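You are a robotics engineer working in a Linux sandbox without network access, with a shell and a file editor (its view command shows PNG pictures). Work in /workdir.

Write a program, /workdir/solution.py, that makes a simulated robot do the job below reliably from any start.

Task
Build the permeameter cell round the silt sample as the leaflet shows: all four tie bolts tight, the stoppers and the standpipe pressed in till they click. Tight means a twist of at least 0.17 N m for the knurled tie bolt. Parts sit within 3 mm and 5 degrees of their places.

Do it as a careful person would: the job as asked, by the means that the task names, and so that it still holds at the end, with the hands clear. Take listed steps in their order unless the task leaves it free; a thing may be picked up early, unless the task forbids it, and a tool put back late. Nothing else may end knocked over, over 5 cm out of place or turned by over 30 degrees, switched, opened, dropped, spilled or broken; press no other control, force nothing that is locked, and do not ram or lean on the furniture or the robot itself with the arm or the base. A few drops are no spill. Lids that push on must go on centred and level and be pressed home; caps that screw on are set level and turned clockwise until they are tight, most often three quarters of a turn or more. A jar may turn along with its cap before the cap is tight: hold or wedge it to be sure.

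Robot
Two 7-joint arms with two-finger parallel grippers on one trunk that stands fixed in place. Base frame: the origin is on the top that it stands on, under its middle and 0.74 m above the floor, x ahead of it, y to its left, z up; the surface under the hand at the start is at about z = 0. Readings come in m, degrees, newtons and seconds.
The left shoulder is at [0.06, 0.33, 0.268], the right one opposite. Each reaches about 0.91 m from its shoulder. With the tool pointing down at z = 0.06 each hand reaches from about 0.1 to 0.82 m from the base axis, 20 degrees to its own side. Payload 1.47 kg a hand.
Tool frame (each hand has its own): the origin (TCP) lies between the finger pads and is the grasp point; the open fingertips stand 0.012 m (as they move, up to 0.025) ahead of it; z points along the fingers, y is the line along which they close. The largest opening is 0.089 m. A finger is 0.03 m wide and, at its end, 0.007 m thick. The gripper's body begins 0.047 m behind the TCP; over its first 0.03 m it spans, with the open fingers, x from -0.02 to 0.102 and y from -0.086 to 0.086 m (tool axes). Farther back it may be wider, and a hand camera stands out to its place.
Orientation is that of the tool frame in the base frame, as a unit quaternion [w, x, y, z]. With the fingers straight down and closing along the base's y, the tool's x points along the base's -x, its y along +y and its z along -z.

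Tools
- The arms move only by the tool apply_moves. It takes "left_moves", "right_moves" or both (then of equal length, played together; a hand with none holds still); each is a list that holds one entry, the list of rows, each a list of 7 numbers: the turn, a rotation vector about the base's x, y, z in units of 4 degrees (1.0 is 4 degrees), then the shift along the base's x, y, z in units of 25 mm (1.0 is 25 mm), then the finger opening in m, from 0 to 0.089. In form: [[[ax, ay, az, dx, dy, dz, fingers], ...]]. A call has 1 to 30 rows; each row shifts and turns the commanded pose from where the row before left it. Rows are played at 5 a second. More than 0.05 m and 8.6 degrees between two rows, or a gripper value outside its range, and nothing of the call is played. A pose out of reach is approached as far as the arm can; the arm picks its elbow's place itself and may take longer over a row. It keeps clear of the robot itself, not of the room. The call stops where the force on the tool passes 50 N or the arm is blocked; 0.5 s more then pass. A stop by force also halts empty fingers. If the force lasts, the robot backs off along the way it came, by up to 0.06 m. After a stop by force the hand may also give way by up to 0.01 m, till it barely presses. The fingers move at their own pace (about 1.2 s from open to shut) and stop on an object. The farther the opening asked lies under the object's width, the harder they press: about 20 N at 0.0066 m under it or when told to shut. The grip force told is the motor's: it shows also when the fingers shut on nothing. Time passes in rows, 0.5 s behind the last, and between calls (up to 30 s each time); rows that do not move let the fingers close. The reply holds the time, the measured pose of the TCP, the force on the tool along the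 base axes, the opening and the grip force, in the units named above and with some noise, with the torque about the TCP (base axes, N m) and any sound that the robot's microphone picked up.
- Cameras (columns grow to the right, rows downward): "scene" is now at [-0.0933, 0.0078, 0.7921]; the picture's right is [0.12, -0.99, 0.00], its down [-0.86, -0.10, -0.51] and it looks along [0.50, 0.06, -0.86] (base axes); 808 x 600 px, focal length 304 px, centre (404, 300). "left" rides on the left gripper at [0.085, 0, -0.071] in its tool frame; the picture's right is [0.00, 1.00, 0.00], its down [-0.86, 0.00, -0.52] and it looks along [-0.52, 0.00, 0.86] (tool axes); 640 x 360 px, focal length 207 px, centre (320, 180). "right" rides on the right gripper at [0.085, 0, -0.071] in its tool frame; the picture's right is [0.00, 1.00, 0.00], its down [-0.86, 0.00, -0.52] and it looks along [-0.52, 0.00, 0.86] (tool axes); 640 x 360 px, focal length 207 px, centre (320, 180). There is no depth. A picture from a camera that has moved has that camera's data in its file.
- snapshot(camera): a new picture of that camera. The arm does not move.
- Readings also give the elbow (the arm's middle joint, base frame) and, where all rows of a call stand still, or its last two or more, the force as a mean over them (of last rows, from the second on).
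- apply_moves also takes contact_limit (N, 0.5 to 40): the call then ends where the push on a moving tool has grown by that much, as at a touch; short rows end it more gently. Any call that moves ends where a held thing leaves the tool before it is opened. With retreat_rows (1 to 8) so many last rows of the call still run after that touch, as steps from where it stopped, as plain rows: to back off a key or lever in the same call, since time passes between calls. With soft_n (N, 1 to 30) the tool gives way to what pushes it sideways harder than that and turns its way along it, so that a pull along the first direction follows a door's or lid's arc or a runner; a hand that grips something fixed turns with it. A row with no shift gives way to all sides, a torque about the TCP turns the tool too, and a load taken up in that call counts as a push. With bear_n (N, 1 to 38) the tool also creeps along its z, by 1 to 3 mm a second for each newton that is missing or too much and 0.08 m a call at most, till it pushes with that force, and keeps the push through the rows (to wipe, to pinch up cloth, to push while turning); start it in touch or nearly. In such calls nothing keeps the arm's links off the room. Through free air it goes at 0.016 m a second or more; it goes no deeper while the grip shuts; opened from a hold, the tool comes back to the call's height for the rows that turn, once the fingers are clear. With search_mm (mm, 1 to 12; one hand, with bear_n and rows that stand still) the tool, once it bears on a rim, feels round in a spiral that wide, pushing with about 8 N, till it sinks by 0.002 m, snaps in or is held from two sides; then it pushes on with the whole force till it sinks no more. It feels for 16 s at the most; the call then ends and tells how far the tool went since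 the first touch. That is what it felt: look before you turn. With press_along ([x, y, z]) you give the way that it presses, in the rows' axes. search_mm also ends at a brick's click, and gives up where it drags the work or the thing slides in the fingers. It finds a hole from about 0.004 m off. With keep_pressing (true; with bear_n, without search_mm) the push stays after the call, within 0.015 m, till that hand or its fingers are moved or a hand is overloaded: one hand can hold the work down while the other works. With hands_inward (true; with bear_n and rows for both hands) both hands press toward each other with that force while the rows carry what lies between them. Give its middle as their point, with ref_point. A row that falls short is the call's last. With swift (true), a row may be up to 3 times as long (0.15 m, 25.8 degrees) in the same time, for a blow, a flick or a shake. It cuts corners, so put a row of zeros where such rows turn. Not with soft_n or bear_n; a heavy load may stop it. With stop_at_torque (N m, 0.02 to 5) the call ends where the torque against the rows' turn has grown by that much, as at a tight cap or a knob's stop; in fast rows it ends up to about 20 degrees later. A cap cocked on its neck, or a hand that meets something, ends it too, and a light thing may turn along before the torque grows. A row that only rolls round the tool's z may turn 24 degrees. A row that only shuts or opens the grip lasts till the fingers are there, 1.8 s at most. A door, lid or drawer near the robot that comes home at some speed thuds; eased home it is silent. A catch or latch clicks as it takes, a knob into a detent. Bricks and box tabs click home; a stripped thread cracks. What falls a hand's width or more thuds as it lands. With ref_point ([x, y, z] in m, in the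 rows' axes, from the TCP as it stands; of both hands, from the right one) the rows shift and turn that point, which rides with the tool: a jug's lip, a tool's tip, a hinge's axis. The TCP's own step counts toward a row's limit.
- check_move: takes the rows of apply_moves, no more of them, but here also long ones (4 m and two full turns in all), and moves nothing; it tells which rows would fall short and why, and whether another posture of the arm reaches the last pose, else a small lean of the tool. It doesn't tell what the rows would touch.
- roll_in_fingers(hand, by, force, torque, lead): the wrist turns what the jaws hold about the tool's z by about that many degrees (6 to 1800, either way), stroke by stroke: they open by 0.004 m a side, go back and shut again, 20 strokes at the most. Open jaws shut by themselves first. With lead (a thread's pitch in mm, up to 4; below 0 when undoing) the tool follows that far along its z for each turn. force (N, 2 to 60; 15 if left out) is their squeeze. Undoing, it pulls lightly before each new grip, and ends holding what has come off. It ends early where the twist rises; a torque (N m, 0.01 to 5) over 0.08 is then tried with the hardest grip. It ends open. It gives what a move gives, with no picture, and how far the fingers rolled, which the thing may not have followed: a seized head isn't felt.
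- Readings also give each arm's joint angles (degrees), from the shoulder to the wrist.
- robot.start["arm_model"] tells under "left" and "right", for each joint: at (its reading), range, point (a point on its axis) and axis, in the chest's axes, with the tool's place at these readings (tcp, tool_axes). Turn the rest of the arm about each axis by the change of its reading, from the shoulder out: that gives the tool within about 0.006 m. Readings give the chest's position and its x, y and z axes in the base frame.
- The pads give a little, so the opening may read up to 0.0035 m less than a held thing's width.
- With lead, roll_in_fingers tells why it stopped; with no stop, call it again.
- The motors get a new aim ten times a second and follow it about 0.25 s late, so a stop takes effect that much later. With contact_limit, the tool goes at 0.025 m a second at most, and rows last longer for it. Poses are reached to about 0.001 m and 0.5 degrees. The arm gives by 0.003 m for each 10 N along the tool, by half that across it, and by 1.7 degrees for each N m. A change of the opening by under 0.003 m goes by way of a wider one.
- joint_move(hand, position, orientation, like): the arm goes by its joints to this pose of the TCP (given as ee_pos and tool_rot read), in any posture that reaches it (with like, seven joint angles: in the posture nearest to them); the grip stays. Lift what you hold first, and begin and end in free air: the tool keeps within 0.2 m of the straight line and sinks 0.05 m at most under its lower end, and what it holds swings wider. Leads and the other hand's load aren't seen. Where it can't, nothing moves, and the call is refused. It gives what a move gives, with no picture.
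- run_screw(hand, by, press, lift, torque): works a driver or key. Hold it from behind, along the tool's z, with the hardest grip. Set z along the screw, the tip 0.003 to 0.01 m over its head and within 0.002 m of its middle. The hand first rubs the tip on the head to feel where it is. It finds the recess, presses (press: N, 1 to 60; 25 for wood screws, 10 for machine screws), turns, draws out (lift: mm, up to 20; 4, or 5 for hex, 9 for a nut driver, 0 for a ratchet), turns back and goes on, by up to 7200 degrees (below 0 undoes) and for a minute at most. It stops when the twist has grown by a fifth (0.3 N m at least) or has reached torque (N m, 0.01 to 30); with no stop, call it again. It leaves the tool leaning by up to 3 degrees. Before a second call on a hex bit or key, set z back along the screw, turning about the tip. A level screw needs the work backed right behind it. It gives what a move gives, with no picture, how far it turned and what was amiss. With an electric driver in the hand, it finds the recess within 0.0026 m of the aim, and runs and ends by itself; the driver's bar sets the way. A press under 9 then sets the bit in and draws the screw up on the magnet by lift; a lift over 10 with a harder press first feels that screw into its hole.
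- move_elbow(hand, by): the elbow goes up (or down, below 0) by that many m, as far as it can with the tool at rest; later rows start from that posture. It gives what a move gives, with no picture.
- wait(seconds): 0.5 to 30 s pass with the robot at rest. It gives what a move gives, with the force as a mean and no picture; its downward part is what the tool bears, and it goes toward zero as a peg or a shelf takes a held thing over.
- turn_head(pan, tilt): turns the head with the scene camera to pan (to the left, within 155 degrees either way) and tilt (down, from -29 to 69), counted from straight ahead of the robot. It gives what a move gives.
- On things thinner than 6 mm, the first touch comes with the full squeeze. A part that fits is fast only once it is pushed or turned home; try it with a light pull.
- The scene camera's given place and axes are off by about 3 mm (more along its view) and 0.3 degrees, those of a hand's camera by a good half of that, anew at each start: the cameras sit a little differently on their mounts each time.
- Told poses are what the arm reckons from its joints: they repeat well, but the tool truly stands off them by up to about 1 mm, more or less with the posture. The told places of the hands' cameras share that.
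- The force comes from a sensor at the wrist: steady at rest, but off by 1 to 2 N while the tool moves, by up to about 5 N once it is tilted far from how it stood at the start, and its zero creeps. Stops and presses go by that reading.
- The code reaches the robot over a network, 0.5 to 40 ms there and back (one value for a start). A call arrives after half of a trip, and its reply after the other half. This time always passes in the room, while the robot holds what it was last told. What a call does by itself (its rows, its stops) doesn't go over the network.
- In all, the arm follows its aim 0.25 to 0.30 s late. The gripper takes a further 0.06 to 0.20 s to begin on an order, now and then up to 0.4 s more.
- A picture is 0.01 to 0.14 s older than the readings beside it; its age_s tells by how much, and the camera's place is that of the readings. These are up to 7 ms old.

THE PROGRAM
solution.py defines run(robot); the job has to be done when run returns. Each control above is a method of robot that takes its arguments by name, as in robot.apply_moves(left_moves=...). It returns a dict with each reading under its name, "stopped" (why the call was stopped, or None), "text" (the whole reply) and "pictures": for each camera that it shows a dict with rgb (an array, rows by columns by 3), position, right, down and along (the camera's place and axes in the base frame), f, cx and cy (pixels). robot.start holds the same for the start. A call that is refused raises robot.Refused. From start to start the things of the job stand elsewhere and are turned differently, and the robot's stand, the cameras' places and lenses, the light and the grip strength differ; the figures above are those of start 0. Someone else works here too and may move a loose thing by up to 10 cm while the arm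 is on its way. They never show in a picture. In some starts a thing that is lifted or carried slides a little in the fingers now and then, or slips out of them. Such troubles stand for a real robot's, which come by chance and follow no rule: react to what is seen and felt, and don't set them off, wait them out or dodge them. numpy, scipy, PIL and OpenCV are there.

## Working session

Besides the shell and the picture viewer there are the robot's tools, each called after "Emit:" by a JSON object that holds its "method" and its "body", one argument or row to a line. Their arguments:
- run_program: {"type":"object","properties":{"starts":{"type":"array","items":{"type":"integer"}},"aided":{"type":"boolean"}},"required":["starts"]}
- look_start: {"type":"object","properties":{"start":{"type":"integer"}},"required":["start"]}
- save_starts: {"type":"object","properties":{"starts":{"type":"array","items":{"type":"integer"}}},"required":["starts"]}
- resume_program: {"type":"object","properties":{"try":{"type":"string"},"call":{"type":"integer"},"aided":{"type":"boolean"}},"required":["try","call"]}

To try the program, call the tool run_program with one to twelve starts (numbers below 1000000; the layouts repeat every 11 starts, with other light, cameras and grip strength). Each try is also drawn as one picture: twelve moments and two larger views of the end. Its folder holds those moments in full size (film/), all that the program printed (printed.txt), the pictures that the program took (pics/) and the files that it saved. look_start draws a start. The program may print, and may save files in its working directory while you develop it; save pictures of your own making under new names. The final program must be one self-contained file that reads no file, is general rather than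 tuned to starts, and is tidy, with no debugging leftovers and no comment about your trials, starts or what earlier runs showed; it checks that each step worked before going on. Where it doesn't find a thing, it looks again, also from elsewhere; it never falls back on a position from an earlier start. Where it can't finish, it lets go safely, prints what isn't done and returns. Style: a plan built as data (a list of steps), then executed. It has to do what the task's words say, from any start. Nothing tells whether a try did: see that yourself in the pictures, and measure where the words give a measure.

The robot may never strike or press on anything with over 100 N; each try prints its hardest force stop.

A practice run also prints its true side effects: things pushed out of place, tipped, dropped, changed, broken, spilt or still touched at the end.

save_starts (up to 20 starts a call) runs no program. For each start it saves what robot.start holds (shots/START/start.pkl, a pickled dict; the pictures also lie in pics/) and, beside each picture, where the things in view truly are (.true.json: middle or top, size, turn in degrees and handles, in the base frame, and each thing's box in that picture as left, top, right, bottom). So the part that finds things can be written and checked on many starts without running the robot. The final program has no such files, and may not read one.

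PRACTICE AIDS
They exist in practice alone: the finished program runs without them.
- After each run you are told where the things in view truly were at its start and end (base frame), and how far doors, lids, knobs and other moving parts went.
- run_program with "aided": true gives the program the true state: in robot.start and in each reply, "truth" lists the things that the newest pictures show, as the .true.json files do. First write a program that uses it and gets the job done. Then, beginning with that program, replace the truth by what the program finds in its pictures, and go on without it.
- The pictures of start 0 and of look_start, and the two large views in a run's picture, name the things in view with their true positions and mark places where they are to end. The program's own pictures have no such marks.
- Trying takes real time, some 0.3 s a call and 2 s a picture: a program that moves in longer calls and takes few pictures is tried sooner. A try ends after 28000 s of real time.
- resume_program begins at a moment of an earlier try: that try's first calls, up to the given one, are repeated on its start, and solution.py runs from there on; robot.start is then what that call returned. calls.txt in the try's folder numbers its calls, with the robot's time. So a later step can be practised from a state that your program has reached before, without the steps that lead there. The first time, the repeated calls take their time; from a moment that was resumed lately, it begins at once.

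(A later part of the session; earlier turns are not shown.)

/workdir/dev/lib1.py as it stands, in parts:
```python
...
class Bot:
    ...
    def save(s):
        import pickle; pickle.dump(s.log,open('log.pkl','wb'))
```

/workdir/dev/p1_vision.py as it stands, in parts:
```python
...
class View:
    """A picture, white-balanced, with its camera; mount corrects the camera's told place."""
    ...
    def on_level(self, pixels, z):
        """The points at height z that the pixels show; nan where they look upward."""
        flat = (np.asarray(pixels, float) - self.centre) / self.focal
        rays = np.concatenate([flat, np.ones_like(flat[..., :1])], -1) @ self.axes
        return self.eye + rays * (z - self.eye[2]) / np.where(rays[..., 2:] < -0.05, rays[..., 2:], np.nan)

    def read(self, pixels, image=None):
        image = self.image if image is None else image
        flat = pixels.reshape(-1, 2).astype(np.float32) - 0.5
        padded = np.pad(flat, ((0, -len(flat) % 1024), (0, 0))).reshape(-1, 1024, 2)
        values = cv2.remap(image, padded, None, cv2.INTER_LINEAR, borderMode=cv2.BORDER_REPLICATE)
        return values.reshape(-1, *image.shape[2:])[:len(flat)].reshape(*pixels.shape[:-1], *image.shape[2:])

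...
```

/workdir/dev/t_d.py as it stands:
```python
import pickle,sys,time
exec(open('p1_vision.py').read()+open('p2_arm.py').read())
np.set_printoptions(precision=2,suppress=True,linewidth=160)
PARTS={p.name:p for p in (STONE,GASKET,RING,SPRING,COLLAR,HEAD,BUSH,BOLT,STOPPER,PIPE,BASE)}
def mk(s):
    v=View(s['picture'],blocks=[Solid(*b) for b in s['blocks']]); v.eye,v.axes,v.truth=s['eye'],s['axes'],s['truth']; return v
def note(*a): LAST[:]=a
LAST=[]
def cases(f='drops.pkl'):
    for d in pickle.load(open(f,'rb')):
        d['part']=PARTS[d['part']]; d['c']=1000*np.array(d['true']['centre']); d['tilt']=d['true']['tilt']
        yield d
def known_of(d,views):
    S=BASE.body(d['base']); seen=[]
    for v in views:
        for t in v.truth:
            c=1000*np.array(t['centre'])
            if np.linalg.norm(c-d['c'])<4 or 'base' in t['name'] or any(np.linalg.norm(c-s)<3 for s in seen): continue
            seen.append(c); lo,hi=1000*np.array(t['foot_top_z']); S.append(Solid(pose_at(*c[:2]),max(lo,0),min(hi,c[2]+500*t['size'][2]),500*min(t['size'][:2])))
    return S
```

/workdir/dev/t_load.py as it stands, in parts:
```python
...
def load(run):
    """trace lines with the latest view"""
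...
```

```bash
cd /workdir/runs; grep -l leant 0*/trace.txt | tr '\n' ' '; echo; for f in $(grep -l leant 0*/trace.txt); do echo $f $(grep -c leant $f); grep leant $f | head -3 | cut -c1-230; done; python3 - <<'E'
import pickle,glob,numpy as np
for f in sorted(glob.glob('0[12]*/log.pkl')):
    if not f.startswith(('019','020')): continue
    D=pickle.load(open(f,'rb')); k=0
    for n,name,kw,r in D['log']:
        if 'leant' in r['text']:
            s='left' if 'left_moves' in kw or kw.get('hand')=='left' else 'right'
            if k<2 or k%8==0: print(f[:11],n,s,np.round(1000*np.array(r[s+'_ee_pos'])),r[s+'_joint angles'],np.round(1000*np.array(r[s+'_elbow'])),[l for l in r['text'].split('\n') if 'leant' in l][0][-150:])
            k+=1
E
```

```text
018_start27/trace.txt 019_start22/trace.txt 019_start23/trace.txt 019_start30/trace.txt 019_start31/trace.txt 019_start34/trace.txt 019_start35/trace.txt 019_start38/trace.txt 020_start38/trace.txt 
018_start27/trace.txt 3
331 t604 l apply 24 {'stop_at_torque': 0.12} [498.5, 216.9, 188.2, 53.5, -0.1, 0.2] F [-0.2, 0.0, 0.0] Tz -0.02 w 31.7 g 0.1 the left upper arm leant on something, up to 9 N
350 t704 l apply 28 {'stop_at_torque': 0.12} [499.9, 215.6, 183.6, 45.4, 0.2, 0.1] F [-0.3, 0.0, 0.0] Tz -0.02 w 31.7 g 0.1 the left upper arm leant on something, up to 26 N
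351 t711 l apply 29 {'stop_at_torque': 0.12} [499.4, 216.1, 181.9, 41.5, -0.1, -0.0] F [0.3, 0.0, -0.1] Tz -0.01 w 31.7 g 0.1 the left upper arm leant on something, up to 25 N
019_start22/trace.txt 7
262 t431 l apply 19  [517.1, -104.2, 357.6, 187.1, -0.1, -0.1] F [0.0, -0.3, -0.7] Tz 0.0 w 24.8 g 27.1 left hand out of reach, approached as far as the arm can: row 15 (row | the left upper arm leant on something, up to 17 N
263 t431 l apply 2  [517.2, -104.0, 358.7, 187.1, -0.3, -0.0] F [-0.3, -0.1, -1.0] Tz 0.0 w 24.8 g 26.8 left hand out of reach, approached as far as the arm can: row 1 (row 1| the left upper arm leant on something, up to 15 N
264 t432 l apply 7  [517.2, -104.0, 358.7, 187.1, -0.3, -0.0] F [0.0, -0.3, -0.7] Tz 0.0 w 24.8 g 27.7 left hand out of reach, approached as far as the arm can: row 3 (row 3| the left upper arm leant on something, up to 9 N
019_start23/trace.txt 1
198 t373 r apply 17  [272.5, -205.1, 212.6, 135.2, -0.4, -0.2] F [-0.5, -0.5, 0.7] Tz 0.01 w 46.0 g 0.1 the right upper arm leant on something, up to 30 N| stops so far: 1| stopped in row 12 (right hand): the arm was blocked (uppe
019_start30/trace.txt 15
301 t484 l apply 21  [431.9, -27.6, 187.6, 330.7, 0.0, -0.0] F [0.2, -0.3, 0.4] Tz 0.0 w 31.6 g 0.0 the left upper arm leant on something, up to 4 N
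302 t492 l apply 28  [432.0, -29.9, 185.9, 311.5, -0.2, -0.2] F [0.1, -0.2, 0.1] Tz 0.0 w 31.6 g 0.0 the left upper arm leant on something, up to 6 N
303 t499 l apply 29  [431.8, -29.4, 185.0, 310.3, -0.2, -0.1] F [0.0, -0.2, 0.5] Tz 0.01 w 31.6 g 0.1 the left upper arm leant on something, up to 6 N
019_start31/trace.txt 13
262 t430 l apply 21  [428.7, -105.0, 188.3, 327.7, -0.3, -0.3] F [0.0, -0.3, 0.7] Tz -0.01 w 31.6 g 0.0 the left upper arm leant on something, up to 45 N| hardest press of base, trunk or arm so far: 44 N
263 t439 l apply 28  [426.1, -106.2, 189.4, 324.8, 0.2, -0.2] F [-0.2, 0.1, 0.0] Tz 0.03 w 31.6 g 0.0 the left upper arm leant on something, up to 66 N| hardest press of base, trunk or arm so far: 66 N| stops so far: 1| stopped in
264 t440 l apply 1  [425.6, -106.7, 189.0, 325.6, 0.2, -0.3] F [-0.2, -0.1, 0.5] Tz -0.01 w 36.5 g 0.1 the left upper arm leant on something, up to 20 N| hardest press of base, trunk or arm so far: 66 N| stops so far: 1
019_start34/trace.txt 1
277 t477 l apply 30  [372.3, 239.4, 217.5, 153.7, 0.1, 0.2] F [0.5, -0.3, -0.2] Tz 0.0 w 36.3 g 0.1 the left forearm leant on something, up to 23 N| stops so far: 1| stopped in row 28 (left hand): the arm was blocked (forearm on s
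019_start35/trace.txt 7
266 t462 l apply 30  [398.5, 215.4, 216.4, 115.5, -0.0, -0.3] F [-0.1, -0.1, -0.3] Tz 0.01 w 36.9 g 0.0 the left forearm leant on something, up to 23 N| stops so far: 1| stopped in row 24 (left hand): the arm was blocked (forearm 
267 t463 l apply 2  [398.9, 216.5, 235.8, 115.6, 0.5, -0.3] F [0.2, 0.1, -0.1] Tz 0.01 w 36.9 g 0.1 the left forearm leant on something, up to 36 N| hardest press of base, trunk or arm so far: 36 N| stops so far: 1
268 t465 l apply 13  [399.2, 216.5, 236.3, 115.9, 0.5, -0.2] F [-0.2, 0.2, 0.1] Tz 0.0 w 37.2 g 0.0 the left forearm leant on something, up to 47 N| hardest press of base, trunk or arm so far: 47 N| stops so far: 2| stopped in row
019_start38/trace.txt 2
389 t694 l apply 23  [499.6, 218.1, 189.2, 58.3, -0.2, 0.0] F [-0.3, 0.4, -0.3] Tz -0.01 w 31.5 g 0.0 the left upper arm leant on something, up to 7 N
424 t840 l apply 28  [499.9, 219.3, 182.0, 54.3, -0.1, -0.1] F [-0.3, 0.5, 0.2] Tz 0.0 w 31.5 g 0.0 the left upper arm leant on something, up to 43 N| hardest press of base, trunk or arm so far: 43 N
020_start38/trace.txt 1
51 t139 r apply 12  [601.0, 114.7, 199.6, 180.9, 0.1, -0.2] F [0.1, -0.3, -0.3] Tz -0.01 w 88.8 g 0.1 right hand out of reach, approached as far as the arm can: row 9 (row | the right upper arm leant on something, up to 4 N
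019_start22 262 left [ 517. -104.  358.] [-127.7, -53.3, 128.6, 19.7, 43.1, 113.1, 42.7] [248. 154. 417.] the left upper arm leant on something, up to 17 N
019_start22 263 left [ 517. -104.  359.] [-126.7, -52.5, 128.1, 21.6, 42.9, 112.5, 42.2] [244. 153. 421.] the left upper arm leant on something, up to 15 N
019_start23 198 right [ 272. -205.  213.] [14.9, -48.0, 13.6, 157.0, 10.2, 70.5, 65.4] [-121. -365.  502.] the right upper arm leant on something, up to 30 N
019_start30 301 left [432. -28. 188.] [-23.5, 55.1, 91.8, 106.0, -55.8, 82.3, -128.7] [300. 377. 437.] the left upper arm leant on something, up to 4 N
019_start30 302 left [432. -30. 186.] [-23.1, 58.4, 93.4, 105.8, -58.7, 84.4, -146.3] [309. 379. 424.] the left upper arm leant on something, up to 6 N
019_start30 310 left [386. 157. 238.] [-80.3, 43.9, 122.4, 132.9, -37.1, 77.2, -36.0] [135. 503. 499.] the left forearm leant on something, up to 15 N
019_start31 262 left [ 429. -105.  188.] [-5.5, 49.8, 78.7, 93.3, -49.9, 78.9, -132.5] [294. 301. 449.] the left upper arm leant on something, up to 45 N
019_start31 263 left [ 426. -106.  189.] [-4.8, 50.1, 78.9, 92.7, -50.0, 79.9, -135.0] [295. 298. 448.] the left upper arm leant on something, up to 66 N
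019_start31 271 left [ 430. -106.  183.] [-5.4, 52.4, 80.1, 92.9, -52.4, 80.3, -147.7] [302. 301. 440.] the left upper arm leant on something, up to 13 N
019_start34 277 left [372. 239. 218.] [-119.2, 36.4, 141.2, 143.8, -23.5, 68.0, 10.8] [ 20. 469. 528.] the left forearm leant on something, up to 23 N
019_start35 266 left [398. 215. 216.] [-100.5, 36.9, 127.5, 138.2, -30.8, 69.2, -19.2] [ 74. 485. 522.] the left forearm leant on something, up to 23 N
019_start35 267 left [399. 216. 236.] [-100.6, 37.6, 129.4, 135.8, -30.1, 72.7, -19.2] [ 72. 487. 521.] the left forearm leant on something, up to 36 N
019_start38 389 left [500. 218. 189.] [-78.4, -24.2, 85.8, 122.9, 27.6, 61.9, -128.5] [ 88. 205. 537.] the left upper arm leant on something, up to 7 N
019_start38 424 left [500. 219. 182.] [-81.8, -36.9, 84.9, 122.4, 40.4, 67.5, -142.0] [ 87. 152. 505.] the left upper arm leant on something, up to 43 N
020_start38 51 right [601. 115. 200.] [42.3, 66.9, -18.5, 18.1, 17.0, 95.6, 35.7] [ 285. -148.  337.] the right upper arm leant on something, up to 4 N
```

```bash
cd /workdir/runs; python3 - <<'E'
import glob,re,numpy as np
rows=[]
for f in sorted(glob.glob('0[12]*/trace.txt')):
    s=int(f.split('start')[1].split('/')[0]); T=open(f).read().split('\n')
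    m=[l for l in T if 'calibrated left' in l]
    if not m: continue
    x=[float(v) for v in re.findall(r'-?\d+\.?\d*',m[-1])][6:]
    a=np.radians(x[3]); R=np.array([[np.cos(a),-np.sin(a)],[np.sin(a),np.cos(a)]])
    C=np.array([(46,34),(-46,-34),(-46,34),(46,-34)])@R.T+x[:2]
    b=[l for l in T if 'found tie bolt' in l]
    rows.append((s%11,s,f[:3],np.round(x[:2]),round(x[3]),np.round(np.linalg.norm(C-[60,330],axis=1).max()),np.round(np.linalg.norm(C-[60,-330],axis=1).max()),b[0][21:] if b else ''))
for r in sorted(rows,key=lambda r:r[:3]): print(*r)
E
```

```text
0 22 018 [480. -88.] 107 649.0 530.0 
0 22 019 [480. -88.] 107 649.0 530.0 t 1.0 [360.88 151.33] -1.6
0 33 019 [480. -88.] 106 649.0 529.0 t 1.0 [360.76 151.22] -0.9
0 33 020 [480. -88.] 106 649.0 529.0 t 1.0 [360.42 151.03] -0.8
1 23 018 [510. -41.] -116 628.0 592.0 
1 23 019 [510. -41.] -116 628.0 592.0 t 0.97 [352.63 218.85] -1.1
1 34 019 [510. -42.] -116 629.0 592.0 t 1.0 [353.01 218.49] -1.2
2 35 019 [505. -59.] -120 635.0 578.0 t 1.0 [344.82 201.42] 0.0
2 35 020 [505. -59.] 60 635.0 578.0 t 0.99 [350.44 254.99] -0.2
3 36 019 [467.  85.] -94 527.0 639.0 t 0.92 [348.05 264.14] -1.3
3 36 020 [467.  85.] 86 527.0 639.0 t 0.94 [348.31 317.64] -1.9
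4 37 019 [404. -75.] -95 588.0 485.0 t 0.95 [363.41 220.21] -1.8
5 27 018 [474. 167.] 102 499.0 703.0 
5 38 019 [475. 167.] 102 500.0 703.0 t 0.99 [344.75 441.29] -0.8
5 38 020 [475. 167.] 102 500.0 703.0 t 0.98 [344.65 441.62] -1.2
6 28 018 [485.  47.] -123 547.0 622.0 
6 39 020 [485.  47.] -123 547.0 622.0 t 0.99 [351.54 356.18] -0.9
7 29 019 [425. -37.] -108 570.0 525.0 t 0.99 [347.59 235.1 ] -0.7
7 40 020 [425. -38.] -108 570.0 525.0 t 0.98 [352.07 288.1 ] -1.4
8 30 019 [449. -85.] -109 621.0 517.0 t 0.96 [350.95 188.83] -2.0
8 30 020 [449. -84.] -109 621.0 517.0 t 0.96 [353.73 350.06] -1.4
9 31 019 [412. -52.] 72 572.0 505.0 t 0.99 [349.3  231.26] -1.5
9 42 020 [411. -52.] -108 571.0 505.0 t 1.0 [347.09 230.96] -0.5
10 32 019 [443.  48.] -97 528.0 595.0 t 0.99 [334.88 362.38] -1.0
```

```bash
cd /workdir; ls shots | tr '\n' ' '; ls shots/5 shots/5/pics; python3 - <<'E'
from PIL import Image
import glob
a=[Image.open(glob.glob(f'/workdir/shots/{s}/pics/*scene.png')[0]) for s in (5,8)]
W=Image.new('RGB',(1616,600)); W.paste(a[0],(0,0)); W.paste(a[1],(808,0)); W.save('/workdir/pics/two.png')
E
```

```text
0 1 10 2 3 4 5 6 7 8 9 shots/5:
pics
start.pkl

shots/5/pics:
000_left.json
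000_left.png
000_left.true.json
000_right.json
000_right.png
000_right.true.json
000_scene.json
000_scene.png
000_scene.true.json
```

View /workdir/pics/two.png

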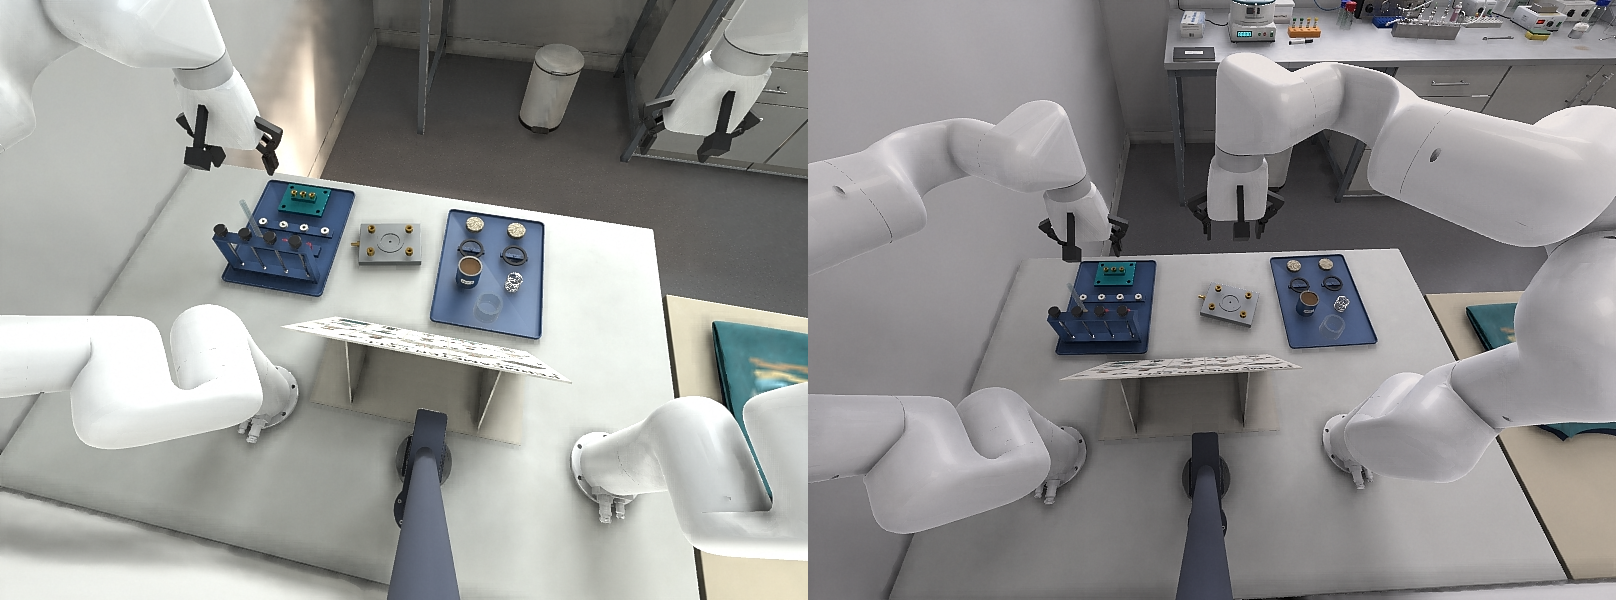

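```bash
cd /workdir/dev; python3 - <<'E'
import pickle,json
exec(open('p1_vision.py').read()); np.set_printoptions(precision=0,suppress=True)
for s,px in ((5,[(190,168),(90,315),(654,229),(690,560),(268,181),(222,284),(546,221),(542,338)]),(8,[(212,262),(97,530),(590,249),(760,560)])):
    v=View(pickle.load(open(f'../shots/{s}/start.pkl','rb'))['pictures']['scene']); print(s,v.on_level(np.array(px),0)[:,:2].tolist() and v.on_level(np.array(px),0)[:,:2].round().tolist())
for s in range(11):
    T=json.load(open(f'../shots/{s}/pics/000_scene.true.json')); T=T['things'] if isinstance(T,dict) and 'things' in T else T
    o={}
    for t in T:
        if 'centre' in t: o.setdefault(t['name'].split(' (')[0],[]).append(np.round(1000*np.array(t['centre'][:2])).astype(int).tolist())
    print(s,{k[-9:]:(v if len(v)<3 else [min(x[1] for x in v),max(x[1] for x in v)]) for k,v in o.items() if any(w in k for w in ('tray','bolt','leaf','base','head'))})
E
```

```text
5 [[632.0, 773.0], [157.0, 783.0], [661.0, -486.0], [-62.0, -471.0], [627.0, 540.0], [292.0, 526.0], [634.0, -215.0], [299.0, -215.0]]
8 [[657.0, 594.0], [-60.0, 612.0], [660.0, -667.0], [-165.0, -685.0]]
0 {'eter base': [[477, -78]], 'ead plate': [[583, 177]], 'bolt bush': [96, 258], ' tie bolt': [97, 205]}
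1 {'eter base': [[515, -32]], 'ead plate': [[575, 238]], 'bolt bush': [160, 322], ' tie bolt': [164, 272]}
2 {'eter base': [[511, -50]], 'ead plate': [[575, 259]], 'bolt bush': [188, 349], ' tie bolt': [201, 309]}
3 {'eter base': [[468, 97]], 'ead plate': [[569, 345]], 'bolt bush': [264, 426], ' tie bolt': [264, 372]}
4 {'eter base': [[405, -64]], 'ead plate': [[585, 193]], 'bolt bush': [112, 274], ' tie bolt': [111, 219]}
5 {'eter base': [[473, 179]], 'ead plate': [[567, 419]], 'bolt bush': [336, 498], ' tie bolt': [334, 442]}
6 {'eter base': [[492, 56]], 'ead plate': [[576, 368]], 'bolt bush': [293, 455], ' tie bolt': [302, 410]}
7 {'eter base': [[428, -27]], 'ead plate': [[571, 245]], 'bolt bush': [171, 332], ' tie bolt': [181, 289]}
8 {'eter base': [[453, -74]], 'ead plate': [[575, 265]], 'bolt bush': [186, 348], ' tie bolt': [189, 297]}
9 {'eter base': [[415, -42]], 'ead plate': [[570, 205]], 'bolt bush': [124, 286], ' tie bolt': [123, 231]}
10 {'eter base': [[444, 59]], 'ead plate': [[557, 336]], 'bolt bush': [255, 417], ' tie bolt': [255, 363]}
```

```bash
cd /workdir/dev; python3 - <<'E'
from t_d import *
R={}
for d in cases():
    R.setdefault(d['part'].name,[]).append(f"{min(d['tilt'],180-d['tilt']):.0f}@{(d['c']-[0,d['base'][1,3],0]).round().astype(int).tolist()}")
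for k,v in R.items(): print(k,*v)
E
cd ../runs; grep -h -B1 "left the tool" 01[6-9]*/trace.txt | grep -c "left the tool"; for f in 01[6-9]*/trace.txt; do awk -v f=$f '/# STEP/{s=$0} /left the tool/{print f, s, $1,$2}' $f; done
```

```text
porous stone 0@[587, -215, 11] 19@[551, -233, 17] 19@[562, -159, 13] 0@[572, -296, 11] 11@[563, -185, 14] 0@[417, -104, 7] 18@[495, -52, 34] 41@[530, -62, 19] 0@[552, -193, 11] 0@[497, -108, 7] 0@[540, -257, 11] 42@[468, -52, 19] 15@[506, -171, 16]
rubber gasket 23@[500, -235, 18] 9@[540, -161, 11] 14@[528, -241, 13] 31@[472, -67, 28] 13@[495, -132, 13] 22@[513, -143, 13] 17@[525, -95, 11] 40@[480, -61, 20]
sample ring 11@[435, -165, 37] 0@[448, -207, 32] 90@[467, -116, 27] 90@[474, -206, 31] 16@[445, -106, 34] 90@[331, -48, 27] 23@[427, -151, 36] 18@[419, -132, 35]
cell spring 90@[440, -218, 21] 90@[429, -163, 21] 0@[435, -299, 21] 0@[616, -117, 17] 81@[466, 11, 40] 0@[457, -186, 21] 0@[423, -201, 21]
cell collar 0@[331, -100, 22] 90@[394, -171, 32] 0@[473, -55, 43] 0@[461, -15, 47] 0@[365, -204, 26] 0@[391, -195, 26] 89@[328, -160, 40] 90@[328, -84, 28]
11
018_start22/trace.txt    # STEP put a gasket round the lower stone 56 t105
018_start23/trace.txt    # STEP put a gasket round the upper stone 193 t286
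018_start23/trace.txt    # STEP put a gasket round the upper stone 215 t327
019_start23/trace.txt    # STEP stand the spring 118 t195
019_start23/trace.txt    # STEP stand the spring # TROUBLE
019_start29/trace.txt    # STEP lay the lower stone 36 t87
019_start29/trace.txt    # STEP lay the lower stone # TROUBLE
019_start29/trace.txt    # STEP put on the collar 179 t270
019_start29/trace.txt    # STEP put on the collar # TROUBLE
019_start33/trace.txt    # STEP lay the lower stone 37 t90
019_start33/trace.txt    # STEP lay the lower stone # TROUBLE
```

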